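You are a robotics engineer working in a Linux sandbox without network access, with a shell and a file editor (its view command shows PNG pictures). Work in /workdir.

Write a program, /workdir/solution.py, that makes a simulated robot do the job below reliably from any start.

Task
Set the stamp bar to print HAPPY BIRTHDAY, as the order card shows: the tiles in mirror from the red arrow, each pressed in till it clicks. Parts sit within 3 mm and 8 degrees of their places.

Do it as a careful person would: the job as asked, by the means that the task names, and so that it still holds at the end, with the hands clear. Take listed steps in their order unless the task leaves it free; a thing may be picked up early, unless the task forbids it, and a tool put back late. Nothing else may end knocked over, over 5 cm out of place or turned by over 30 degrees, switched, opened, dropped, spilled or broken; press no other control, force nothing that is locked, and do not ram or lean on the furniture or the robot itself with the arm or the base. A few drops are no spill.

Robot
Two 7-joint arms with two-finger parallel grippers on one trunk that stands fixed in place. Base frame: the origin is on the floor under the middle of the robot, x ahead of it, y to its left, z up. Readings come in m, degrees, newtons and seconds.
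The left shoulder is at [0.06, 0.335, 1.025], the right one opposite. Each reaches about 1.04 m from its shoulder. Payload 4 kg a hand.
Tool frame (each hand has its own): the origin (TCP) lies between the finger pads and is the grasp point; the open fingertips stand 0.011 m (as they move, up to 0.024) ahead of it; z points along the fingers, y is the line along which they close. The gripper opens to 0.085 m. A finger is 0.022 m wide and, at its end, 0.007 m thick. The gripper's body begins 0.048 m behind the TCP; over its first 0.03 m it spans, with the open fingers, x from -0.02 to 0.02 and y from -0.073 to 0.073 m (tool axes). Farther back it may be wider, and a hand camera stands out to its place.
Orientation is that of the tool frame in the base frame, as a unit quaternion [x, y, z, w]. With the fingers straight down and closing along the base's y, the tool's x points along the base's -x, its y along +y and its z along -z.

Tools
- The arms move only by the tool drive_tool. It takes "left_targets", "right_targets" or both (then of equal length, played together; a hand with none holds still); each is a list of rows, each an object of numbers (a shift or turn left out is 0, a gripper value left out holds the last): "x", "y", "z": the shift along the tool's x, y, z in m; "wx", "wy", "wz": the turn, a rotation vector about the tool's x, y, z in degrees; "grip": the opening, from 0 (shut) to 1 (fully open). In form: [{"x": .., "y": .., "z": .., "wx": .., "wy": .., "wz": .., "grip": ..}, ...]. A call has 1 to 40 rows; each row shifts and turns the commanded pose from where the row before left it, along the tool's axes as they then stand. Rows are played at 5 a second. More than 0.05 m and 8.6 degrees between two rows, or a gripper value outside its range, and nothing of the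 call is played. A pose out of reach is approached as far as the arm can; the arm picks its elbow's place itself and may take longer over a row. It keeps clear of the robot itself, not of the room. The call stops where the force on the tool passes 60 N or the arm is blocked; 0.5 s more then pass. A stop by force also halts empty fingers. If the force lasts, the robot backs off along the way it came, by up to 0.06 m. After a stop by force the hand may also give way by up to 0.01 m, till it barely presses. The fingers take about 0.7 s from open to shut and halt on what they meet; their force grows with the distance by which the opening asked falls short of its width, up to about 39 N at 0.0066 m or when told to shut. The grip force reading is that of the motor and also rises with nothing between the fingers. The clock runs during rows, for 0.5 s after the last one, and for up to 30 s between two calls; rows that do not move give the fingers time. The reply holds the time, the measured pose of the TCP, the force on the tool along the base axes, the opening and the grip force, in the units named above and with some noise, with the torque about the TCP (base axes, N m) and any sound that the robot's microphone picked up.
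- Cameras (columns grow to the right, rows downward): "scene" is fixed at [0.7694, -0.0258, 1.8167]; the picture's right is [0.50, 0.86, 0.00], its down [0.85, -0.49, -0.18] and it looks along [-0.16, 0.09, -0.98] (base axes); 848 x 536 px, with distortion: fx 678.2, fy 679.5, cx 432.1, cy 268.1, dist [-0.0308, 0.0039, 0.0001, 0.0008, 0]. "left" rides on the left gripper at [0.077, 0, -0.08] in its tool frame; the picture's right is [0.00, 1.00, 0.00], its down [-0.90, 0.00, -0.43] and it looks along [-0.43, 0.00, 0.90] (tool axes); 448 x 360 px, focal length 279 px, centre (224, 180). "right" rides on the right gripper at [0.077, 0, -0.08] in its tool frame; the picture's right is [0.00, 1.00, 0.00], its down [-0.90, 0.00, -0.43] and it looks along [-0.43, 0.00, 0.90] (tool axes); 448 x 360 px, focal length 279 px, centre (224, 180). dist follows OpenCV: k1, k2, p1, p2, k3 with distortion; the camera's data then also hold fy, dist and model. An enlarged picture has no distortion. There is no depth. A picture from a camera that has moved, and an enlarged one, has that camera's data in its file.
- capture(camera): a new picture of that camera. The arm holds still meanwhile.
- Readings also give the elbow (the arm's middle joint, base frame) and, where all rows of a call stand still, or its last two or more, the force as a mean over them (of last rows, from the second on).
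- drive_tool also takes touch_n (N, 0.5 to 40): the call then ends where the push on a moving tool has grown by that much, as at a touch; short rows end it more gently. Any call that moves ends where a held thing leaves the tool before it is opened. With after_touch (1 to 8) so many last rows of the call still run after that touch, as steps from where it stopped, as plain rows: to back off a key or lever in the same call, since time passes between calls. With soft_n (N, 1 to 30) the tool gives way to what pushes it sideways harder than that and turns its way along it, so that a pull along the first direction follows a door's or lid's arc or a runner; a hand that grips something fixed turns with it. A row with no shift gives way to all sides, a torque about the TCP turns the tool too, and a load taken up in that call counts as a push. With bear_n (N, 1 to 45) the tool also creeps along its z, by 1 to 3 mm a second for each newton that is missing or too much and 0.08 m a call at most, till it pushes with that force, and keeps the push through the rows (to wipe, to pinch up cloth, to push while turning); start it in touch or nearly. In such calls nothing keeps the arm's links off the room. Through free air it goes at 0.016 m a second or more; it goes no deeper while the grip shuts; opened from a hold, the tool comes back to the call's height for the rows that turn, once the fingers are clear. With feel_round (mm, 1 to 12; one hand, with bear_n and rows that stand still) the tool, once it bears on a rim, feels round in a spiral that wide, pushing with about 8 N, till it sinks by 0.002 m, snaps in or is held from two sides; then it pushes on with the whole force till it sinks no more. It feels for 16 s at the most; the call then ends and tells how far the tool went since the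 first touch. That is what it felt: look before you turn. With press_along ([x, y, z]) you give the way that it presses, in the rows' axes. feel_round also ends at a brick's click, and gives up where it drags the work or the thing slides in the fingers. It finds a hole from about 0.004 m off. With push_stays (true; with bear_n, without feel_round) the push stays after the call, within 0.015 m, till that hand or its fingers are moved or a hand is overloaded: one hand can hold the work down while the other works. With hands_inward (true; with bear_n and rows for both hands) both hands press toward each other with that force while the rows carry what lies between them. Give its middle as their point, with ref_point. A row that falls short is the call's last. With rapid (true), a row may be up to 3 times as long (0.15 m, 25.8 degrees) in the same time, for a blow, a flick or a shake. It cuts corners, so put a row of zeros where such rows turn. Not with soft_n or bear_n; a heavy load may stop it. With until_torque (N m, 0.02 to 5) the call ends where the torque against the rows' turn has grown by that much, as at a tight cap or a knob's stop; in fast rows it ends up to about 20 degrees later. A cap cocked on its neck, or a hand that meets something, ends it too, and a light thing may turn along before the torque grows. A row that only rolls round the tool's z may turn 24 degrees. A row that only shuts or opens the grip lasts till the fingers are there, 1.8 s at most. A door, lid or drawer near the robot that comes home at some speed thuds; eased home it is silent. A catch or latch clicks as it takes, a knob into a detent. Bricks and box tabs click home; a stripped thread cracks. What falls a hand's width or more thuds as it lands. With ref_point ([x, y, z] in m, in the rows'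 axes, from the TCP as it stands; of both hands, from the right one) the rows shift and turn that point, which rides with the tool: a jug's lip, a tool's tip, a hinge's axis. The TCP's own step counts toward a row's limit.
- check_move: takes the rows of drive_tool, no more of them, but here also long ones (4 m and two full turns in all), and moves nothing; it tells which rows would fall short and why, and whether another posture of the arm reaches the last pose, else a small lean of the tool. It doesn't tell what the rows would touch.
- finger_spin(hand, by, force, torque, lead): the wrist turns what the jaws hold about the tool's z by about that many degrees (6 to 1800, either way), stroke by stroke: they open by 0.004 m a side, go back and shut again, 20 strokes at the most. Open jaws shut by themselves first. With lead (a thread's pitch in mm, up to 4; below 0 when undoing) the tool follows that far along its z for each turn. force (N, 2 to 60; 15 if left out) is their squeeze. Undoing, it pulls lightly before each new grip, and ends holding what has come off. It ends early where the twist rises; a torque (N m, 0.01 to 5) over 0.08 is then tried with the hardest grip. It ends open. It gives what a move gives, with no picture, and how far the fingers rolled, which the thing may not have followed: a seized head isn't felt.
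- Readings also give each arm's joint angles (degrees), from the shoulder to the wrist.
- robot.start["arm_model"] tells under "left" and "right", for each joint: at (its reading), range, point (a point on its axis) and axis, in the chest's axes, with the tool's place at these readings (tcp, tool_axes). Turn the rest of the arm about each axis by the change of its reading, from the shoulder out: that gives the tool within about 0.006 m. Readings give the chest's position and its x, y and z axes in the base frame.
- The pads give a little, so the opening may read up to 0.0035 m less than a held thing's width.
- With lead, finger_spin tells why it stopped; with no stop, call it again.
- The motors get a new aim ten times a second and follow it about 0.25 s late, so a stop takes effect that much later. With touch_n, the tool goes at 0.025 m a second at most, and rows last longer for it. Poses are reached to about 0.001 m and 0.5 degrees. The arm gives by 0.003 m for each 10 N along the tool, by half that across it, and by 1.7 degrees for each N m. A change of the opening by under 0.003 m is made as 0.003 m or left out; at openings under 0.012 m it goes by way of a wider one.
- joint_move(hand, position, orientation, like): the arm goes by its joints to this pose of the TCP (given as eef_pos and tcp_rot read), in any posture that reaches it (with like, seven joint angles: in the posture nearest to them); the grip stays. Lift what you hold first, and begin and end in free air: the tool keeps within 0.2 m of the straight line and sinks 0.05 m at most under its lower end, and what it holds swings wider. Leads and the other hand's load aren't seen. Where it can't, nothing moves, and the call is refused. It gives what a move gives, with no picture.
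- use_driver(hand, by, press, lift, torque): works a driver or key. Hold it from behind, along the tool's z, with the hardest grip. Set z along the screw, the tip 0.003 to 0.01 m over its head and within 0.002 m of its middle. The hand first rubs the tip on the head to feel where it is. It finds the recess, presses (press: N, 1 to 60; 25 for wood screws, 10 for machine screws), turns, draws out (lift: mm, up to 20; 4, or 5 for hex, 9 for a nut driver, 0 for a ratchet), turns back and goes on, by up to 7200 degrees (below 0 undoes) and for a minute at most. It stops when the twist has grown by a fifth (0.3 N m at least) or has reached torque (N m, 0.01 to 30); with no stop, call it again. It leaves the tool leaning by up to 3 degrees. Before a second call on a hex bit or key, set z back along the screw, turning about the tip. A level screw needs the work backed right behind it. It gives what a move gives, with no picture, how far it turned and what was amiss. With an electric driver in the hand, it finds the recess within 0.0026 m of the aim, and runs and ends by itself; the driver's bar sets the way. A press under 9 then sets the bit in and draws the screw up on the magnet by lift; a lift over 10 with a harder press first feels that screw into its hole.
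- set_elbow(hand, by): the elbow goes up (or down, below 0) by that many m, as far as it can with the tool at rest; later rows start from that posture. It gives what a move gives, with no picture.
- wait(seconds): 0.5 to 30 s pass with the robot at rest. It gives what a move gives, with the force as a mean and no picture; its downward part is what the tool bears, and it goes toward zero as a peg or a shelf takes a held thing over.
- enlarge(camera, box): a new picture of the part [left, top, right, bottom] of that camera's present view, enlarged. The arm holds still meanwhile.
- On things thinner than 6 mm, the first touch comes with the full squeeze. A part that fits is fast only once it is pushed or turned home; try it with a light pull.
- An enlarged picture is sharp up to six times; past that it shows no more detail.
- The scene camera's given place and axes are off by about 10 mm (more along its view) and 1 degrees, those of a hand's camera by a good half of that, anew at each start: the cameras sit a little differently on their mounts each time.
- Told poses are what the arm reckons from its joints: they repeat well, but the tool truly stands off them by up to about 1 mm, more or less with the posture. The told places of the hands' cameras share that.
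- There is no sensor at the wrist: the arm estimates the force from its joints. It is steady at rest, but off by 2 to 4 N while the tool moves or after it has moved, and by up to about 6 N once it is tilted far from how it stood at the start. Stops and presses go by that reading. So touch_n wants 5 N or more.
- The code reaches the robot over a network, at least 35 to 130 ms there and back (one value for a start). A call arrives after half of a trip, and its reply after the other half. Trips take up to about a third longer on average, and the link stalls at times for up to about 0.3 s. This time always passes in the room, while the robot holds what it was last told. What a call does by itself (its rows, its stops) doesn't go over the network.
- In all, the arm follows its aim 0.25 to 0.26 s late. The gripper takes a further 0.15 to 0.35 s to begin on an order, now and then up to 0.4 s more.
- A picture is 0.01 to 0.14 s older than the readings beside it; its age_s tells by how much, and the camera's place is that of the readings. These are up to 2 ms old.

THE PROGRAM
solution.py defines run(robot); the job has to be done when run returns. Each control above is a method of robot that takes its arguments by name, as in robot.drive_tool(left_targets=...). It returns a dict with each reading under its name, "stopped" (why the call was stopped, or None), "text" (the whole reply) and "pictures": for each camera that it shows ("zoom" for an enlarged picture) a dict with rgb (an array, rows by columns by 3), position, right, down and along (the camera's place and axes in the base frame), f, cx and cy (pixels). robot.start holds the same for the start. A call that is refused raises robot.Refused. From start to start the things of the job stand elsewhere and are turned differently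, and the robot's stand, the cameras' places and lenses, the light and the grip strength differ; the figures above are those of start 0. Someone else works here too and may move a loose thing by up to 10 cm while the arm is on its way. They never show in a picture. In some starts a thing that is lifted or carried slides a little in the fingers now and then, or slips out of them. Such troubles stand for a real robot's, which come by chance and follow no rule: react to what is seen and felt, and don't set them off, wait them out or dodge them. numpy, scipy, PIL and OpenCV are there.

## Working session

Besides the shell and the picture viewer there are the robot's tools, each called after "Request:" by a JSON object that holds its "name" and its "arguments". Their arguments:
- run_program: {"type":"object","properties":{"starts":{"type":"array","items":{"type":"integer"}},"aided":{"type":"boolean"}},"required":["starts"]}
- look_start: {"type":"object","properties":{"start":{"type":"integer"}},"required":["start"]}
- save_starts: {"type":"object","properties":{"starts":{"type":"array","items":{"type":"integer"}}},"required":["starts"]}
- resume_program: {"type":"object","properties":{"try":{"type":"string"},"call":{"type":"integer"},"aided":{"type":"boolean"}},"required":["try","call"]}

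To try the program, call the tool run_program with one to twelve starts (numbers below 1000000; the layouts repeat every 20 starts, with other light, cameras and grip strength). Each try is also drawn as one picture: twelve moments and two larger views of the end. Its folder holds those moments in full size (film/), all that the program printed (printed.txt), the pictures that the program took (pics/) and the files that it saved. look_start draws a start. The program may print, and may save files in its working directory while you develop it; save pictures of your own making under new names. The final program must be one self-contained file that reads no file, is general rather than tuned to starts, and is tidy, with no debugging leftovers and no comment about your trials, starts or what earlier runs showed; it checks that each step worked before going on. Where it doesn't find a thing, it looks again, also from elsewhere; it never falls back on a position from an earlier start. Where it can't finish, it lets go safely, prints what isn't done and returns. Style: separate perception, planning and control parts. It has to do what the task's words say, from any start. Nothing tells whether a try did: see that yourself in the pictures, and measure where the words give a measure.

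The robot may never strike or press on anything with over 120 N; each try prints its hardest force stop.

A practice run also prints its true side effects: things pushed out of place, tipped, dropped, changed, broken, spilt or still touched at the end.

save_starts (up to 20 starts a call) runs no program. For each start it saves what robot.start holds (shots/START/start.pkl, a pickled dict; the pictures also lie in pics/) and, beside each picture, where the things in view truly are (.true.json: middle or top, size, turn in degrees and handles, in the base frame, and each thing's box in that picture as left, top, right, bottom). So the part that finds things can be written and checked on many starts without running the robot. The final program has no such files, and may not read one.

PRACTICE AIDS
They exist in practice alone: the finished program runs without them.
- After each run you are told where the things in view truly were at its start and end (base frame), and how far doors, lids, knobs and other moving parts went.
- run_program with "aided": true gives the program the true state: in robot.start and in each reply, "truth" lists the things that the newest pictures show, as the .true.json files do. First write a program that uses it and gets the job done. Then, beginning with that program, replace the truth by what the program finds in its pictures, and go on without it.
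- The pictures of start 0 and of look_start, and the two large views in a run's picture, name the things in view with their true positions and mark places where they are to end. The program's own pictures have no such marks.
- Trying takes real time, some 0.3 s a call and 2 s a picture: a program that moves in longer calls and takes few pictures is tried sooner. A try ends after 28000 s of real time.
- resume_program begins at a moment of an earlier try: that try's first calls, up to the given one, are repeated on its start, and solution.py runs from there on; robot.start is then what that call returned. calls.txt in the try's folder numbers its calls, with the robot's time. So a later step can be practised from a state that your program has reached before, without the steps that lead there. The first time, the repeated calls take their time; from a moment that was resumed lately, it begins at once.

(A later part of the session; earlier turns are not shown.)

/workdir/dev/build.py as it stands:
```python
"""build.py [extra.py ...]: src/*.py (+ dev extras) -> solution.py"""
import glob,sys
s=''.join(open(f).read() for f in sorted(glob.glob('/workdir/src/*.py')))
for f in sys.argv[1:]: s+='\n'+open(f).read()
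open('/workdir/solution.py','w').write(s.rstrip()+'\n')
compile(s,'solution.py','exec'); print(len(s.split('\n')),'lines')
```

```bash
cd /workdir; python dev/build.py dev/rec.py dev/x4.py; python -c "import ast;ast.parse(open('solution.py').read())"; cat dev/sum.sh
```

```text
2859 lines
#!/bin/bash
# sum.sh run...: the notable lines of runs
for r in "$@"; do echo "== $r: advances $(grep -c ADVANCE $r/log.txt) parks $(grep -c 'put down' $r/log.txt) wriggles $(grep -c wriggle $r/log.txt) looks $(grep -c 'looked over' $r/log.txt)"; grep -E 'PRINT|END|PRESS HOME|FIND|NOT SEEN|ROUGH|EXC|Error|stopped (in|after) row [0-9]+ \([a-z ]*\): ' $r/log.txt | grep -v 'The bar is set' | cut -c1-${W:-130} | head -${N:-14}; done
```

Request:
{"name": "run_program", "arguments": {"starts": [100,136,200,201,202,203,204,205,206,207,208,209]}}

```text
start 100: the program ran to its end; ended at 983 s after 588 calls; force stops 0; side effects: none; picture: runs/030_start100/film.png
truly, at the start (base frame, m): stamp bar middle [0.65, 0.08, 0.769], turned -90.0 degrees; stamp tile middle [0.596, 0.119, 0.773], turned 65.0 degrees; stamp tile middle [0.562, 0.525, 0.771], turned -175.0 degrees; stamp tile middle [0.68, -0.307, 0.771], turned 17.0 degrees; stamp tile middle [0.526, -0.325, 0.771], turned 17.0 degrees; stamp tile middle [0.72, -0.189, 0.771], turned 149.0 degrees; stamp tile middle [0.804, -0.148, 0.771], turned 66.0 degrees; stamp tile middle [0.732, 0.479, 0.771], turned 69.0 degrees; stamp tile middle [0.73, 0.245, 0.771], turned -132.0 degrees; stamp tile middle [0.486, -0.089, 0.771], turned 100.0 degrees; stamp tile middle [0.708, -0.041, 0.771], turned 162.0 degrees; stamp tile middle [0.492, 0.284, 0.771], turned -114.0 degrees; stamp tile middle [0.738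, 0.365, 0.771], turned 117.0 degrees; stamp tile middle [0.587, 0.165, 0.773], turned -115.0 degrees; stamp tile middle [0.487, -0.239, 0.771], turned -45.0 degrees; stamp tile middle [0.542, 0.313, 0.777], turned -90.0 degrees
truly, at the end (base frame, m): stamp bar middle [0.651, 0.081, 0.769], turned -90.0 degrees; stamp tile middle [0.651, 0.156, 0.783], turned -90.0 degrees; stamp tile middle [0.651, -0.038, 0.783], turned -90.0 degrees; stamp tile middle [0.651, 0.005, 0.783], turned -90.0 degrees; stamp tile middle [0.651, -0.016, 0.783], turned -90.0 degrees; stamp tile middle [0.65, 0.221, 0.783], turned -90.0 degrees; stamp tile middle [0.651, 0.048, 0.783], turned -90.0 degrees; stamp tile middle [0.651, 0.07, 0.783], turned -90.0 degrees; stamp tile middle [0.651, 0.092, 0.783], turned 90.0 degrees; stamp tile middle [0.651, 0.113, 0.783], turned -90.0 degrees; stamp tile middle [0.651, 0.135, 0.783], turned -90.0 degrees; stamp tile middle [0.652, -0.06, 0.783], turned 90.0 degrees; stamp tile middle [0.651, 0.178, 0.783], turned -90.0 degrees; stamp tile middle [0.651, 0.2, 0.783], turned -90.0 degrees; stamp tile middle [0.651, 0.027, 0.783], turned -90.0 degrees; stamp tile middle [0.542, 0.313, 0.777], turned -90.0 degrees
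truly, parts that move: spray bottle trigger turns from 0 (shut) to 20 (open) degrees: -0 at the start, -0 to -0 on the way, -0 at the end; turntable plate turns from 0 (shut) to 360 (open) degrees: -0 at the start, -0 to -0 on the way, -0 at the end
slot 13 (A): the fingers shut to 0.0 mm
The bar is set: every tile has been pressed home.

start 136: the program ran to its end; ended at 829 s after 522 calls; force stops 0; side effects: none; picture: runs/030_start136/film.png
truly, at the start (base frame, m): stamp bar middle [0.485, 0.046, 0.769], turned -86.0 degrees; stamp tile middle [0.574, 0.365, 0.771], turned 167.0 degrees; stamp tile middle [0.505, 0.435, 0.771], turned -12.0 degrees; stamp tile middle [0.406, -0.076, 0.773], turned -178.0 degrees; stamp tile middle [0.345, -0.373, 0.771], turned -117.0 degrees; stamp tile middle [0.56, -0.082, 0.771], turned 69.0 degrees; stamp tile middle [0.476, -0.241, 0.777], turned 91.0 degrees; stamp tile middle [0.401, 0.081, 0.773], turned -157.0 degrees; stamp tile middle [0.419, 0.206, 0.773], turned 162.0 degrees; stamp tile middle [0.575, -0.373, 0.771], turned -176.0 degrees; stamp tile middle [0.357, -0.166, 0.771], turned 155.0 degrees; stamp tile middle [0.496, 0.493, 0.771], turned -109.0 degrees; stamp tile middle [0.35, 0.192, 0.771], turned 112.0 degrees; stamp tile middle [0.34, 0.273, 0.771], turned 55.0 degrees; stamp tile middle [0.351, -0.259, 0.771], turned -113.0 degrees; spray bottle trigger middle [0.678, -0.308, 0.985], turned to -0.0 degrees (shut 0.0, open 20.0)
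truly, at the end (base frame, m): stamp bar middle [0.486, 0.047, 0.769], turned -86.0 degrees; stamp tile middle [0.48, 0.122, 0.783], turned 94.0 degrees; stamp tile middle [0.495, -0.072, 0.783], turned -86.0 degrees; stamp tile middle [0.494, -0.05, 0.783], turned -86.0 degrees; stamp tile middle [0.492, -0.029, 0.783], turned -86.0 degrees; stamp tile middle [0.476, 0.187, 0.783], turned -86.0 degrees; stamp tile middle [0.489, 0.015, 0.783], turned -86.0 degrees; stamp tile middle [0.487, 0.036, 0.783], turned -86.0 degrees; stamp tile middle [0.485, 0.058, 0.783], turned 94.0 degrees; stamp tile middle [0.484, 0.079, 0.783], turned -85.0 degrees; stamp tile middle [0.482, 0.101, 0.783], turned -86.0 degrees; stamp tile middle [0.497, -0.093, 0.783], turned 94.0 degrees; stamp tile middle [0.479, 0.144, 0.783], turned -86.0 degrees; stamp tile middle [0.477, 0.165, 0.783], turned -86.0 degrees; stamp tile middle [0.49, -0.007, 0.783], turned -86.0 degrees; stamp tile middle [0.45, 0.315, 0.777], turned -90.0 degrees
truly, parts that move: spray bottle trigger turns from 0 (shut) to 20 (open) degrees: -0 at the start, -0 to -0 on the way, -0 at the end
slot 5 (Y): the tile is not where it was
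The bar is set: every tile has been pressed home.

start 200: the program ran to its end; ended at 970 s after 581 calls; force stops 1, the hardest at 60 N; side effects: none; picture: runs/030_start200/film.png
truly, at the start (base frame, m): stamp bar middle [0.65, 0.08, 0.769], turned -90.0 degrees; stamp tile middle [0.596, 0.119, 0.773], turned 65.0 degrees; stamp tile middle [0.562, 0.525, 0.771], turned -175.0 degrees; stamp tile middle [0.68, -0.307, 0.771], turned 17.0 degrees; stamp tile middle [0.526, -0.325, 0.771], turned 17.0 degrees; stamp tile middle [0.72, -0.189, 0.771], turned 149.0 degrees; stamp tile middle [0.804, -0.148, 0.771], turned 66.0 degrees; stamp tile middle [0.732, 0.479, 0.771], turned 69.0 degrees; stamp tile middle [0.73, 0.245, 0.771], turned -132.0 degrees; stamp tile middle [0.486, -0.089, 0.771], turned 100.0 degrees; stamp tile middle [0.708, -0.041, 0.771], turned 162.0 degrees; stamp tile middle [0.492, 0.284, 0.771], turned -114.0 degrees; stamp tile middle [0.738, 0.365, 0.771], turned 117.0 degrees; stamp tile middle [0.587, 0.165, 0.773], turned -115.0 degrees; stamp tile middle [0.487, -0.239, 0.771], turned -45.0 degrees; stamp tile middle [0.542, 0.313, 0.777], turned -90.0 degrees
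truly, at the end (base frame, m): stamp bar middle [0.651, 0.082, 0.769], turned -90.0 degrees; stamp tile middle [0.65, 0.157, 0.783], turned -89.0 degrees; stamp tile middle [0.652, -0.037, 0.783], turned -90.0 degrees; stamp tile middle [0.652, 0.006, 0.783], turned -90.0 degrees; stamp tile middle [0.652, -0.016, 0.783], turned -90.0 degrees; stamp tile middle [0.65, 0.222, 0.783], turned -89.0 degrees; stamp tile middle [0.651, 0.049, 0.783], turned -90.0 degrees; stamp tile middle [0.651, 0.071, 0.783], turned -89.0 degrees; stamp tile middle [0.651, 0.092, 0.783], turned 91.0 degrees; stamp tile middle [0.651, 0.114, 0.783], turned -90.0 degrees; stamp tile middle [0.651, 0.136, 0.783], turned -89.0 degrees; stamp tile middle [0.652, -0.059, 0.783], turned -89.0 degrees; stamp tile middle [0.65, 0.179, 0.783], turned -90.0 degrees; stamp tile middle [0.65, 0.2, 0.783], turned -89.0 degrees; stamp tile middle [0.652, 0.028, 0.783], turned -90.0 degrees; stamp tile middle [0.542, 0.313, 0.777], turned -90.0 degrees
truly, parts that move: spray bottle trigger turns from 0 (shut) to 20 (open) degrees: -0 at the start, -0 to -0 on the way, -0 at the end
slot 13 (A): the tile is not where it was
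The bar is set: every tile has been pressed home.

start 201: the program ran to its end; ended at 794 s after 503 calls; force stops 0; side effects: none; picture: runs/030_start201/film.png
truly, at the start (base frame, m): stamp bar middle [0.535, 0.05, 0.771], turned 106.0 degrees; stamp tile middle [0.5, 0.263, 0.777], turned -90.0 degrees; stamp tile middle [0.434, 0.429, 0.771], turned -98.0 degrees; stamp tile middle [0.556, -0.374, 0.771], turned 172.0 degrees; stamp tile middle [0.481, -0.375, 0.771], turned -131.0 degrees; stamp tile middle [0.392, -0.333, 0.771], turned 135.0 degrees; stamp tile middle [0.388, -0.236, 0.771], turned -82.0 degrees; stamp tile middle [0.397, 0.382, 0.771], turned -82.0 degrees; stamp tile middle [0.405, 0.135, 0.771], turned 156.0 degrees; stamp tile middle [0.664, -0.243, 0.771], turned 81.0 degrees; stamp tile middle [0.404, 0.032, 0.771], turned -166.0 degrees; stamp tile middle [0.509, 0.46, 0.771], turned -76.0 degrees; stamp tile middle [0.642, 0.417, 0.771], turned -65.0 degrees; stamp tile middle [0.598, 0.333, 0.773], turned -53.0 degrees; stamp tile middle [0.627, -0.304, 0.771], turned -91.0 degrees; stamp tile middle [0.5, -0.307, 0.777], turned -90.0 degrees
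truly, at the end (base frame, m): stamp bar middle [0.537, 0.048, 0.771], turned 105.0 degrees; stamp tile middle [0.557, -0.025, 0.784], turned -74.0 degrees; stamp tile middle [0.505, 0.162, 0.785], turned 106.0 degrees; stamp tile middle [0.517, 0.121, 0.785], turned 105.0 degrees; stamp tile middle [0.511, 0.141, 0.785], turned 105.0 degrees; stamp tile middle [0.522, 0.1, 0.785], turned 106.0 degrees; stamp tile middle [0.528, 0.079, 0.785], turned 106.0 degrees; stamp tile middle [0.534, 0.058, 0.785], turned 105.0 degrees; stamp tile middle [0.54, 0.037, 0.784], turned 105.0 degrees; stamp tile middle [0.545, 0.016, 0.784], turned 105.0 degrees; stamp tile middle [0.551, -0.004, 0.784], turned 105.0 degrees; stamp tile middle [0.499, 0.183, 0.785], turned -75.0 degrees; stamp tile middle [0.563, -0.046, 0.784], turned 105.0 degrees; stamp tile middle [0.568, -0.067, 0.784], turned 105.0 degrees; stamp tile middle [0.574, -0.088, 0.784], turned 106.0 degrees; stamp tile middle [0.499, 0.316, 0.777], turned -89.0 degrees
truly, parts that move: spray bottle trigger turns from 0 (shut) to 20 (open) degrees: -0 at the start, -0 to -0 on the way, -0 at the end
The bar is set: every tile has been pressed home.

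start 202: the program ran to its end; ended at 847 s after 515 calls; force stops 0; side effects: none; picture: runs/030_start202/film.png
truly, at the start (base frame, m): stamp bar middle [0.55, 0.03, 0.769], turned -90.0 degrees; stamp tile middle [0.431, 0.095, 0.773], turned -117.0 degrees; stamp tile middle [0.516, 0.429, 0.771], turned 62.0 degrees; stamp tile middle [0.406, -0.142, 0.773], turned -139.0 degrees; stamp tile middle [0.47, -0.391, 0.771], turned 143.0 degrees; stamp tile middle [0.574, -0.372, 0.771], turned 64.0 degrees; stamp tile middle [0.617, -0.093, 0.771], turned -166.0 degrees; stamp tile middle [0.403, 0.285, 0.771], turned 6.0 degrees; stamp tile middle [0.499, 0.121, 0.771], turned -4.0 degrees; stamp tile middle [0.384, 0.041, 0.771], turned -84.0 degrees; stamp tile middle [0.467, -0.098, 0.773], turned -132.0 degrees; stamp tile middle [0.419, 0.425, 0.771], turned 148.0 degrees; stamp tile middle [0.602, 0.349, 0.771], turned 149.0 degrees; stamp tile middle [0.449, 0.141, 0.773], turned 38.0 degrees; stamp tile middle [0.631, -0.2, 0.771], turned 61.0 degrees; stamp tile middle [0.442, 0.263, 0.777], turned -90.0 degrees
truly, at the end (base frame, m): stamp bar middle [0.549, 0.03, 0.769], turned -90.0 degrees; stamp tile middle [0.548, -0.111, 0.783], turned -90.0 degrees; stamp tile middle [0.549, 0.148, 0.783], turned -90.0 degrees; stamp tile middle [0.549, -0.046, 0.783], turned -90.0 degrees; stamp tile middle [0.549, -0.068, 0.783], turned -90.0 degrees; stamp tile middle [0.55, 0.17, 0.783], turned -90.0 degrees; stamp tile middle [0.549, -0.003, 0.783], turned -90.0 degrees; stamp tile middle [0.549, 0.019, 0.783], turned -90.0 degrees; stamp tile middle [0.549, 0.04, 0.783], turned -90.0 degrees; stamp tile middle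 [0.549, 0.062, 0.783], turned -90.0 degrees; stamp tile middle [0.549, 0.084, 0.783], turned -90.0 degrees; stamp tile middle [0.549, 0.105, 0.783], turned 90.0 degrees; stamp tile middle [0.549, 0.127, 0.783], turned -90.0 degrees; stamp tile middle [0.549, -0.089, 0.783], turned -90.0 degrees; stamp tile middle [0.549, -0.024, 0.783], turned -90.0 degrees; stamp tile middle [0.5, -0.307, 0.777], turned -90.0 degrees
truly, parts that move: spray bottle trigger turns from 0 (shut) to 20 (open) degrees: -0 at the start, -0 to -0 on the way, -0 at the end
slot 12 (D): the fingers met something on their way down
slot 12 (D): the fingers met something on their way down
The bar is set: every tile has been pressed home.

start 203: the program ran to its end; ended at 994 s after 612 calls; force stops 0; side effects: none; picture: runs/030_start203/film.png
truly, at the start (base frame, m): stamp bar middle [0.574, 0.063, 0.771], turned -64.0 degrees; stamp tile middle [0.666, 0.259, 0.77], turned 77.0 degrees; stamp tile middle [0.483, 0.461, 0.771], turned 0.0 degrees; stamp tile middle [0.834, -0.161, 0.771], turned 36.0 degrees; stamp tile middle [0.65, -0.316, 0.771], turned -160.0 degrees; stamp tile middle [0.486, -0.191, 0.77], turned -31.0 degrees; stamp tile middle [0.53, -0.312, 0.771], turned 104.0 degrees; stamp tile middle [0.632, 0.526, 0.771], turned -164.0 degrees; stamp tile middle [0.74, 0.484, 0.771], turned -92.0 degrees; stamp tile middle [0.711, -0.058, 0.771], turned 132.0 degrees; stamp tile middle [0.589, -0.322, 0.771], turned -58.0 degrees; stamp tile middle [0.49, 0.322, 0.771], turned 132.0 degrees; stamp tile middle [0.805, 0.444, 0.771], turned 75.0 degrees; stamp tile middle [0.705, 0.228, 0.771], turned 12.0 degrees; stamp tile middle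 [0.489, -0.159, 0.771], turned 147.0 degrees; letter holder middle [0.6, -0.205, 0.765], turned -90.0 degrees
truly, at the end (base frame, m): stamp bar middle [0.576, 0.059, 0.771], turned -63.0 degrees; stamp tile middle [0.542, 0.126, 0.785], turned -63.0 degrees; stamp tile middle [0.63, -0.047, 0.785], turned -63.0 degrees; stamp tile middle [0.61, -0.008, 0.785], turned -63.0 degrees; stamp tile middle [0.512, 0.184, 0.785], turned -63.0 degrees; stamp tile middle [0.581, 0.049, 0.785], turned -63.0 degrees; stamp tile middle [0.571, 0.069, 0.785], turned 117.0 degrees; stamp tile middle [0.561, 0.088, 0.785], turned -63.0 degrees; stamp tile middle [0.551, 0.107, 0.785], turned -63.0 degrees; stamp tile middle [0.64, -0.066, 0.785], turned 117.0 degrees; stamp tile middle [0.532, 0.146, 0.785], turned -63.0 degrees; stamp tile middle [0.522, 0.165, 0.785], turned -63.0 degrees; stamp tile middle [0.542, 0.313, 0.777], turned -90.0 degrees; stamp tile middle [0.6, 0.365, 0.777], turned -90.0 degrees; letter holder middle [0.6, 0.365, 0.765], turned -90.0 degrees
truly, parts that move: spray bottle trigger turns from 0 (shut) to 20 (open) degrees: -0 at the start, -0 to -0 on the way, -0 at the end; turntable plate turns from 0 (shut) to 360 (open) degrees: -0 at the start, -0 to -0 on the way, -0 at the end
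slot 12 (D): there is no place for the tile in hand
The bar is set: every tile has been pressed home.

start 204: the program ran to its end; ended at 865 s after 529 calls; force stops 0; side effects: none; picture: runs/030_start204/film.png
truly, at the start (base frame, m): stamp bar middle [0.434, -0.07, 0.771], turned -123.0 degrees; stamp tile middle [0.45, 0.118, 0.771], turned 139.0 degrees; stamp tile middle [0.58, 0.347, 0.771], turned -123.0 degrees; stamp tile middle [0.44, -0.491, 0.771], turned -7.0 degrees; stamp tile middle [0.487, -0.501, 0.771], turned 103.0 degrees; stamp tile middle [0.34, -0.47, 0.771], turned -161.0 degrees; stamp tile middle [0.388, -0.478, 0.771], turned 172.0 degrees; stamp tile middle [0.473, 0.356, 0.771], turned 133.0 degrees; stamp tile middle [0.339, 0.181, 0.771], turned -149.0 degrees; stamp tile middle [0.539, -0.258, 0.771], turned 134.0 degrees; stamp tile middle [0.541, -0.455, 0.771], turned 114.0 degrees; stamp tile middle [0.375, 0.357, 0.771], turned -158.0 degrees; stamp tile middle [0.333, 0.251, 0.771], turned 10.0 degrees; stamp tile middle [0.57, 0.289, 0.771], turned 128.0 degrees; stamp tile middle [0.606, -0.342, 0.771], turned 112.0 degrees; spray bottle trigger middle [0.678, -0.408, 0.985], turned to -0.0 degrees (shut 0.0, open 20.0)
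truly, at the end (base frame, m): stamp bar middle [0.531, -0.095, 0.771], turned -103.0 degrees; stamp tile middle [0.549, -0.021, 0.784], turned 77.0 degrees; stamp tile middle [0.503, -0.21, 0.785], turned -103.0 degrees; stamp tile middle [0.513, -0.168, 0.785], turned -103.0 degrees; stamp tile middle [0.508, -0.189, 0.785], turned -104.0 degrees; stamp tile middle [0.519, -0.147, 0.785], turned -104.0 degrees; stamp tile middle [0.524, -0.126, 0.785], turned -103.0 degrees; stamp tile middle [0.529, -0.105, 0.784], turned -103.0 degrees; stamp tile middle [0.534, -0.084, 0.784], turned -103.0 degrees; stamp tile middle [0.539, -0.063, 0.784], turned -103.0 degrees; stamp tile middle [0.544, -0.042, 0.784], turned -103.0 degrees; stamp tile middle [0.498, -0.231, 0.785], turned -103.0 degrees; stamp tile middle [0.554, 0.0, 0.784], turned -103.0 degrees; stamp tile middle [0.559, 0.021, 0.784], turned -103.0 degrees; stamp tile middle [0.564, 0.042, 0.784], turned -103.0 degrees; stamp tile middle [0.45, -0.407, 0.777], turned -90.0 degrees
truly, parts that move: spray bottle trigger turns from 0 (shut) to 20 (open) degrees: -0 at the start, -0 to -0 on the way, -0 at the end; turntable plate turns from 0 (shut) to 360 (open) degrees: -0 at the start, -0 to -0 on the way, -0 at the end
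The bar is set: every tile has been pressed home.

start 205: the program ran to its end; ended at 874 s after 528 calls; force stops 0; side effects: none; picture: runs/030_start205/film.png
truly, at the start (base frame, m): stamp bar middle [0.49, 0.012, 0.769], turned -86.0 degrees; stamp tile middle [0.345, 0.171, 0.771], turned -37.0 degrees; stamp tile middle [0.427, 0.427, 0.771], turned 77.0 degrees; stamp tile middle [0.355, -0.375, 0.771], turned -96.0 degrees; stamp tile middle [0.564, -0.358, 0.771], turned -129.0 degrees; stamp tile middle [0.402, 0.049, 0.773], turned 152.0 degrees; stamp tile middle [0.699, -0.217, 0.771], turned 101.0 degrees; stamp tile middle [0.555, 0.494, 0.771], turned -130.0 degrees; stamp tile middle [0.576, 0.141, 0.771], turned 136.0 degrees; stamp tile middle [0.368, -0.134, 0.773], turned 103.0 degrees; stamp tile middle [0.407, -0.022, 0.773], turned 100.0 degrees; stamp tile middle [0.59, 0.395, 0.771], turned -62.0 degrees; stamp tile middle [0.416, 0.177, 0.773], turned -143.0 degrees; stamp tile middle [0.389, 0.113, 0.773], turned 159.0 degrees; stamp tile middle [0.559, -0.071, 0.771], turned 174.0 degrees; turntable plate middle [0.712, 0.27, 0.871], turned to -0.0 degrees (shut 0.0, open 360.0)
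truly, at the end (base frame, m): stamp bar middle [0.488, 0.012, 0.769], turned -86.0 degrees; stamp tile middle [0.499, -0.128, 0.783], turned -86.0 degrees; stamp tile middle [0.479, 0.131, 0.783], turned -86.0 degrees; stamp tile middle [0.496, -0.085, 0.783], turned -85.0 degrees; stamp tile middle [0.494, -0.063, 0.783], turned -86.0 degrees; stamp tile middle [0.492, -0.041, 0.783], turned -85.0 degrees; stamp tile middle [0.491, -0.02, 0.783], turned -86.0 degrees; stamp tile middle [0.489, 0.002, 0.783], turned -86.0 degrees; stamp tile middle [0.487, 0.023, 0.783], turned 94.0 degrees; stamp tile middle [0.486, 0.045, 0.783], turned -86.0 degrees; stamp tile middle [0.484, 0.066, 0.783], turned -86.0 degrees; stamp tile middle [0.482, 0.088, 0.783], turned -86.0 degrees; stamp tile middle [0.481, 0.109, 0.783], turned -86.0 degrees; stamp tile middle [0.497, -0.106, 0.783], turned -85.0 degrees; stamp tile middle [0.477, 0.152, 0.783], turned -86.0 degrees; stamp tile middle [0.45, 0.315, 0.777], turned -90.0 degrees
truly, parts that move: turntable plate turns from 0 (shut) to 360 (open) degrees: -0 at the start, -0 to -0 on the way, -0 at the end; spray bottle trigger turns from 0 (shut) to 20 (open) degrees: -0 at the start, -0 to -0 on the way, -0 at the end
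The bar is set: every tile has been pressed home.

start 206: the program ran to its end; ended at 937 s after 521 calls; force stops 0; side effects: none; picture: runs/030_start206/film.png
truly, at the start (base frame, m): stamp bar middle [0.563, -0.072, 0.769], turned -93.0 degrees; stamp tile middle [0.627, 0.16, 0.771], turned 46.0 degrees; stamp tile middle [0.384, 0.165, 0.771], turned -10.0 degrees; stamp tile middle [0.439, -0.156, 0.773], turned 71.0 degrees; stamp tile middle [0.487, -0.178, 0.773], turned -150.0 degrees; stamp tile middle [0.439, -0.099, 0.773], turned 131.0 degrees; stamp tile middle [0.417, -0.226, 0.771], turned 33.0 degrees; stamp tile middle [0.488, 0.008, 0.773], turned 100.0 degrees; stamp tile middle [0.438, 0.345, 0.771], turned 169.0 degrees; stamp tile middle [0.599, -0.488, 0.771], turned -80.0 degrees; stamp tile middle [0.577, -0.449, 0.773], turned 42.0 degrees; stamp tile middle [0.426, 0.112, 0.772], turned 112.0 degrees; stamp tile middle [0.445, 0.003, 0.773], turned 113.0 degrees; stamp tile middle [0.634, 0.031, 0.771], turned -151.0 degrees; stamp tile middle [0.503, -0.07, 0.772], turned -98.0 degrees; spray bottle trigger middle [0.728, -0.408, 0.985], turned to -0.0 degrees (shut 0.0, open 20.0)
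truly, at the end (base frame, m): stamp bar middle [0.562, -0.071, 0.769], turned -92.0 degrees; stamp tile middle [0.565, 0.004, 0.783], turned 88.0 degrees; stamp tile middle [0.557, -0.19, 0.783], turned -93.0 degrees; stamp tile middle [0.558, -0.169, 0.783], turned -93.0 degrees; stamp tile middle [0.559, -0.147, 0.783], turned -93.0 degrees; stamp tile middle [0.56, -0.125, 0.783], turned -92.0 degrees; stamp tile middle [0.561, -0.104, 0.783], turned -92.0 degrees; stamp tile middle [0.562, -0.082, 0.783], turned -93.0 degrees; stamp tile middle [0.563, -0.061, 0.783], turned -92.0 degrees; stamp tile middle [0.563, -0.039, 0.783], turned -92.0 degrees; stamp tile middle [0.564, -0.017, 0.783], turned -92.0 degrees; stamp tile middle [0.556, -0.212, 0.783], turned 87.0 degrees; stamp tile middle [0.566, 0.026, 0.783], turned -92.0 degrees; stamp tile middle [0.567, 0.047, 0.783], turned -92.0 degrees; stamp tile middle [0.568, 0.069, 0.783], turned -92.0 degrees; stamp tile middle [0.48, -0.416, 0.777], turned -87.0 degrees
truly, parts that move: spray bottle trigger turns from 0 (shut) to 20 (open) degrees: -0 at the start, -0 to -0 on the way, -0 at the end; turntable plate turns from 0 (shut) to 360 (open) degrees: -0 at the start, -0 to -0 on the way, -0 at the end
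The bar is set: every tile has been pressed home.

start 207: the program ran to its end; ended at 1071 s after 596 calls; force stops 0; side effects: none; picture: runs/030_start207/film.png
truly, at the start (base frame, m): stamp bar middle [0.464, -0.036, 0.769], turned -87.0 degrees; stamp tile middle [0.511, 0.204, 0.771], turned 66.0 degrees; stamp tile middle [0.579, 0.091, 0.771], turned -139.0 degrees; stamp tile middle [0.574, -0.288, 0.771], turned -83.0 degrees; stamp tile middle [0.368, -0.089, 0.773], turned -48.0 degrees; stamp tile middle [0.488, -0.424, 0.771], turned 151.0 degrees; stamp tile middle [0.384, -0.182, 0.773], turned 96.0 degrees; stamp tile middle [0.354, 0.086, 0.773], turned -134.0 degrees; stamp tile middle [0.349, -0.027, 0.773], turned 157.0 degrees; stamp tile middle [0.37, -0.424, 0.771], turned 109.0 degrees; stamp tile middle [0.286, -0.332, 0.771], turned -120.0 degrees; stamp tile middle [0.312, 0.415, 0.771], turned 75.0 degrees; stamp tile middle [0.503, 0.273, 0.771], turned 147.0 degrees; stamp tile middle [0.425, 0.165, 0.77], turned 90.0 degrees; stamp tile middle [0.301, -0.43, 0.771], turned 171.0 degrees; spray bottle trigger middle [0.628, -0.358, 0.985], turned to -0.0 degrees (shut 0.0, open 20.0)
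truly, at the end (base frame, m): stamp bar middle [0.464, -0.036, 0.769], turned -86.0 degrees; stamp tile middle [0.459, 0.039, 0.783], turned 94.0 degrees; stamp tile middle [0.471, -0.155, 0.783], turned -86.0 degrees; stamp tile middle [0.468, -0.112, 0.783], turned -86.0 degrees; stamp tile middle [0.47, -0.133, 0.783], turned -86.0 degrees; stamp tile middle [0.467, -0.09, 0.783], turned -86.0 degrees; stamp tile middle [0.466, -0.069, 0.783], turned -87.0 degrees; stamp tile middle [0.464, -0.047, 0.783], turned -87.0 degrees; stamp tile middle [0.463, -0.025, 0.783], turned 94.0 degrees; stamp tile middle [0.462, -0.004, 0.783], turned -86.0 degrees; stamp tile middle [0.46, 0.018, 0.783], turned -86.0 degrees; stamp tile middle [0.473, -0.176, 0.783], turned 94.0 degrees; stamp tile middle [0.457, 0.061, 0.783], turned -86.0 degrees; stamp tile middle [0.456, 0.082, 0.783], turned -86.0 degrees; stamp tile middle [0.455, 0.104, 0.783], turned -86.0 degrees; stamp tile middle [0.4, -0.357, 0.777], turned -90.0 degrees
truly, parts that move: spray bottle trigger turns from 0 (shut) to 20 (open) degrees: -0 at the start, -0 to -0 on the way, -0 at the end; turntable plate turns from 0 (shut) to 360 (open) degrees: -0 at the start, -0 to -0 on the way, -0 at the end
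The bar is set: every tile has been pressed home.

start 208: the program ran to its end; ended at 1160 s after 561 calls; force stops 0; side effects: none; picture: runs/030_start208/film.png
truly, at the start (base frame, m): stamp bar middle [0.46, -0.078, 0.769], turned -97.0 degrees; stamp tile middle [0.556, 0.29, 0.771], turned 115.0 degrees; stamp tile middle [0.526, 0.183, 0.771], turned 155.0 degrees; stamp tile middle [0.3, -0.038, 0.771], turned -136.0 degrees; stamp tile middle [0.318, -0.107, 0.773], turned -157.0 degrees; stamp tile middle [0.453, -0.482, 0.771], turned -40.0 degrees; stamp tile middle [0.29, -0.286, 0.771], turned 46.0 degrees; stamp tile middle [0.37, -0.022, 0.773], turned 36.0 degrees; stamp tile middle [0.31, 0.02, 0.772], turned -108.0 degrees; stamp tile middle [0.364, -0.475, 0.771], turned 85.0 degrees; stamp tile middle [0.29, -0.188, 0.771], turned 86.0 degrees; stamp tile middle [0.35, 0.384, 0.771], turned 5.0 degrees; stamp tile middle [0.536, 0.074, 0.771], turned -36.0 degrees; stamp tile middle [0.444, 0.361, 0.771], turned 123.0 degrees; stamp tile middle [0.514, -0.472, 0.771], turned -2.0 degrees; spray bottle trigger middle [0.628, -0.408, 0.985], turned to -0.0 degrees (shut 0.0, open 20.0)
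truly, at the end (base frame, m): stamp bar middle [0.461, -0.076, 0.769], turned -97.0 degrees; stamp tile middle [0.469, -0.001, 0.783], turned 83.0 degrees; stamp tile middle [0.475, 0.042, 0.783], turned -97.0 degrees; stamp tile middle [0.452, -0.151, 0.783], turned -97.0 degrees; stamp tile middle [0.449, -0.173, 0.783], turned -97.0 degrees; stamp tile middle [0.454, -0.13, 0.783], turned -97.0 degrees; stamp tile middle [0.457, -0.109, 0.783], turned -97.0 degrees; stamp tile middle [0.459, -0.087, 0.783], turned -97.0 degrees; stamp tile middle [0.462, -0.066, 0.783], turned -96.0 degrees; stamp tile middle [0.464, -0.044, 0.783], turned -97.0 degrees; stamp tile middle [0.467, -0.023, 0.783], turned -97.0 degrees; stamp tile middle [0.444, -0.216, 0.783], turned 83.0 degrees; stamp tile middle [0.472, 0.02, 0.783], turned -97.0 degrees; stamp tile middle [0.446, -0.194, 0.783], turned -97.0 degrees; stamp tile middle [0.477, 0.063, 0.783], turned -98.0 degrees; spray bottle trigger middle [0.628, -0.408, 0.985], turned to -0.0 degrees (shut 0.0, open 20.0)
truly, parts that move: spray bottle trigger turns from 0 (shut) to 20 (open) degrees: -0 at the start, -0 to -0 on the way, -0 at the end; turntable plate turns from 0 (shut) to 360 (open) degrees: -0 at the start, -0 to -0 on the way, -0 at the end
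The bar is set: every tile has been pressed home.

start 209: the program ran to its end; ended at 1075 s after 629 calls; force stops 0; side effects: none; picture: runs/030_start209/film.png
truly, at the start (base frame, m): stamp bar middle [0.67, 0.083, 0.769], turned -93.0 degrees; stamp tile middle [0.602, 0.486, 0.771], turned 62.0 degrees; stamp tile middle [0.598, 0.245, 0.771], turned -125.0 degrees; stamp tile middle [0.827, -0.159, 0.771], turned 30.0 degrees; stamp tile middle [0.769, -0.171, 0.771], turned -73.0 degrees; stamp tile middle [0.535, -0.316, 0.771], turned 5.0 degrees; stamp tile middle [0.681, -0.337, 0.771], turned 109.0 degrees; stamp tile middle [0.511, 0.201, 0.773], turned -78.0 degrees; stamp tile middle [0.713, 0.501, 0.771], turned -16.0 degrees; stamp tile middle [0.585, -0.028, 0.773], turned -42.0 degrees; stamp tile middle [0.586, 0.141, 0.773], turned 20.0 degrees; stamp tile middle [0.545, 0.267, 0.771], turned 136.0 degrees; stamp tile middle [0.734, 0.194, 0.771], turned 169.0 degrees; stamp tile middle [0.491, 0.115, 0.771], turned 113.0 degrees; stamp tile middle [0.592, -0.112, 0.77], turned 115.0 degrees; stamp tile middle [0.542, 0.313, 0.777], turned -90.0 degrees
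truly, at the end (base frame, m): stamp bar middle [0.67, 0.083, 0.769], turned -93.0 degrees; stamp tile middle [0.664, -0.057, 0.783], turned 87.0 degrees; stamp tile middle [0.676, 0.202, 0.783], turned -93.0 degrees; stamp tile middle [0.667, 0.008, 0.783], turned -93.0 degrees; stamp tile middle [0.666, -0.014, 0.783], turned -93.0 degrees; stamp tile middle [0.668, 0.029, 0.783], turned -92.0 degrees; stamp tile middle [0.669, 0.051, 0.783], turned -93.0 degrees; stamp tile middle [0.67, 0.073, 0.783], turned -93.0 degrees; stamp tile middle [0.671, 0.094, 0.783], turned -93.0 degrees; stamp tile middle [0.672, 0.116, 0.783], turned -93.0 degrees; stamp tile middle [0.673, 0.137, 0.783], turned -93.0 degrees; stamp tile middle [0.674, 0.159, 0.783], turned -93.0 degrees; stamp tile middle [0.675, 0.181, 0.783], turned -93.0 degrees; stamp tile middle [0.665, -0.035, 0.783], turned -93.0 degrees; stamp tile middle [0.677, 0.224, 0.783], turned -93.0 degrees; stamp tile middle [0.542, 0.313, 0.777], turned -90.0 degrees
truly, parts that move: spray bottle trigger turns from 0 (shut) to 20 (open) degrees: -0 at the start, -0 to -0 on the way, -0 at the end
slot 7 (B): the tile is not where it was
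slot 14 (Y): the fingers met something on their way down
The bar is set: every tile has been pressed home.
```

```bash
cd /workdir; bash dev/sum.sh runs/030_*; grep -v "stops so far" runs/030_start203/log.txt | grep -B26 -A14 "no place" | cut -c1-190
```

```text
== runs/030_start100: advances 20 parks 6 wriggles 14 looks 1
[830] PRINT slot 13 (A): the fingers shut to 0.0 mm call 495
[983] END real 2394 cpu 303
== runs/030_start136: advances 15 parks 0 wriggles 14 looks 1
[458] PRINT slot 5 (Y): the tile is not where it was call 243
[829] END real 2262 cpu 286
== runs/030_start200: advances 20 parks 5 wriggles 15 looks 2
[383]   # 228 40.0 ['stops so far: 1, the hardest at 60 N', 'stopped in row 2 (right hand): the force on the tool passed its limit
[782] PRINT slot 13 (A): the tile is not where it was call 477
[970] END real 2422 cpu 318
== runs/030_start201: advances 15 parks 1 wriggles 14 looks 0
[794] END real 2175 cpu 270
== runs/030_start202: advances 17 parks 1 wriggles 14 looks 2
[652] PRINT slot 12 (D): the fingers met something on their way down call 393
[698] PRINT slot 12 (D): the fingers met something on their way down call 411
[847] END real 2282 cpu 306
== runs/030_start203: advances 22 parks 8 wriggles 14 looks 0
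[674]  plan H:1.15[0.667 0.261 0.77 ]y75t91 side 1 cost 43.8 PARK [0.656 0.072] ROUGH tilt 18/18 cpu 6.3
[761]  plan D:1.16[0.802 0.445 0.776]y75t1 side 1 cost 50.1 PARK [0.668 0.12 ] ROUGH tilt 36/36 cpu 7.7
[779]  plan D:1.11[0.805 0.445 0.771]y75t0 side 1 cost 52.0 PARK [0.668 0.12 ] ROUGH tilt 36/36 cpu 8.9
[793] PRINT slot 12 (D): there is no place for the tile in hand call 491
[994] END real 3458 cpu 1198
== runs/030_start204: advances 15 parks 0 wriggles 15 looks 0
[122]  FIND BAR AGAIN
[636]  PRESS HOME
[864] END real 2356 cpu 319
== runs/030_start205: advances 15 parks 1 wriggles 16 looks 0
[874] END real 2403 cpu 319
== runs/030_start206: advances 16 parks 2 wriggles 14 looks 0
[937] END real 2554 cpu 407
== runs/030_start207: advances 18 parks 4 wriggles 15 looks 0
[466]   bar 191 NOT SEEN
[466]  FIND BAR AGAIN
[946]  plan A:1.13[0.425 0.165 0.771]y-67t91 side 1 cost 43.4 PARK [ 0.536 -0.096] ROUGH tilt 0/0 cpu 6.9
[1071] END real 2788 cpu 463
== runs/030_start208: advances 16 parks 2 wriggles 14 looks 0
[1160] END real 3034 cpu 570
== runs/030_start209: advances 22 parks 6 wriggles 14 looks 2
[571] PRINT slot 7 (B): the tile is not where it was call 329
[902] PRINT slot 14 (Y): the fingers met something on their way down call 529
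[941]  plan None:0.98[ 0.592 -0.11   0.771]y-15t90 side -1 cost 42.8 PARK [0.596 0.144] ROUGH tilt 6/6 cpu 3.6
[951]  plan None:0.97[ 0.592 -0.111  0.769]y148t91 side -1 cost 43.0 PARK [0.596 0.144] ROUGH tilt 6/6 cpu 4.2
[970]  plan None:0.97[0.588 0.139 0.771]y-130t91 side 1 cost 47.5 PARK [0.728 0.   ] ROUGH tilt 12/12 cpu 3.0
[985]  plan None:0.89[0.587 0.138 0.772]y-95t92 side 1 cost 47.0 PARK [0.728 0.   ] ROUGH tilt 12/12 cpu 3.2
[1075] END real 2737 cpu 426
[697] ADVANCE 10 H call 438
[697]  plan H:1.15[0.653 0.081 0.77 ]y84t91 side -1 cost 24.9 PARK [0.668 0.12 ] [ 6.6  0.  20.7] p50 w27 tilt 41/50 cpu 3.1
[714]  examined H:1.16[0.652 0.082 0.771]y103t92 call 446
[714]  plan H:1.16[0.652 0.082 0.771]y103t92 side -1 cost 23.7 PARK [0.668 0.12 ] [ 6.6  0.  20.7] p50 w27 tilt 42/50 cpu 2.6
[722]  picked [ 7.2 -0.  20.6] p50 w27 0.0266
[728]   in hand 453 [ 7.2 -0.  20.6] p50 w0
[731]   # 455 6.0 ['stopped in row 1 (right hand) touch']
[734]  put down H:1.16[0.669 0.12  0.771]y90t0
[734] ADVANCE 10 H call 457
[734]  plan H:1.16[0.669 0.12  0.771]y90t0 side 1 cost 0.9 slot [ 2.5  0.  14.5] p0 w27 tilt 0/0 cpu 0.1
[744]  examined H:1.14[0.668 0.12  0.771]y90t1 call 465
[744]  plan H:1.14[0.668 0.12  0.771]y90t1 side 1 cost 0.4 slot [ 2.5  0.  14.5] p0 w27 tilt 1/0 cpu 0.1
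[749]  picked [ 1.6 -0.  14.8] p0 w27 0.0266
[751]   in hand 472 [ 1.7  0.1 14.9] p0 w0
[751]   bar 473 [-0.2  1.1  0.1]
[752]   in hand 475 [ 1.6  0.2 14.9] p0 w0
[752]   bar 476 [0.2 0.  0. ]
[756]   wriggle 477 [0.1 0.2 2. ] clicks 6
[759]   # 478 40.0 ['heard: snap']
[759]   press 478 [-0.1  0.   0. ] clicks 7
[761]   bar 481 [-0.  -0.3 -0. ]
[761] ADVANCE 11 D call 481
[761]  plan D:1.16[0.802 0.445 0.776]y75t1 side 1 cost 50.1 PARK [0.668 0.12 ] ROUGH tilt 36/36 cpu 7.7
[779]  examined D:1.11[0.805 0.445 0.771]y75t0 call 487
[779]  plan D:1.11[0.805 0.445 0.771]y75t0 side 1 cost 52.0 PARK [0.668 0.12 ] ROUGH tilt 36/36 cpu 8.9
[793]  picked [-3.8 -0.6 16.8] p-36 w32 0.0207
[793] PRINT slot 12 (D): there is no place for the tile in hand call 491
[831]   # 495 6.0 ['stopped in row 1 (left hand) touch']
[833]  put down D:1.11[0.62  0.179 0.771]y136t0
[833] ADVANCE 11 D call 497
[833]  plan D:1.11[0.62  0.179 0.771]y136t0 side 1 cost 8.9 slot [-2.2  0.  16.9] p-20 w27 tilt 20/20 cpu 0.1
[844]  examined D:1.16[0.62  0.18  0.771]y102t1 call 503
[844]  plan D:1.16[0.62  0.18  0.771]y102t1 side 1 cost 0.9 slot [ 2.5  0.  14.5] p0 w27 tilt 1/0 cpu 0.1
[854]  picked [ 2.6 -0.  14.3] p-0 w27 0.0266
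[860]   in hand 513 [ 2.6  0.1 14.3] p-0 w0
[860]   bar 514 [0.1 0.1 0. ]
[861]   in hand 516 [ 2.6  0.2 14.4] p-0 w0
[861]   bar 517 [0.2 0.2 0. ]
[865]   wriggle 518 [ 0.6 -0.2  2.4] clicks 7
[868]   # 519 40.0 ['heard: snap']
[868]   press 519 [0.4 0.1 1. ] clicks 8
```

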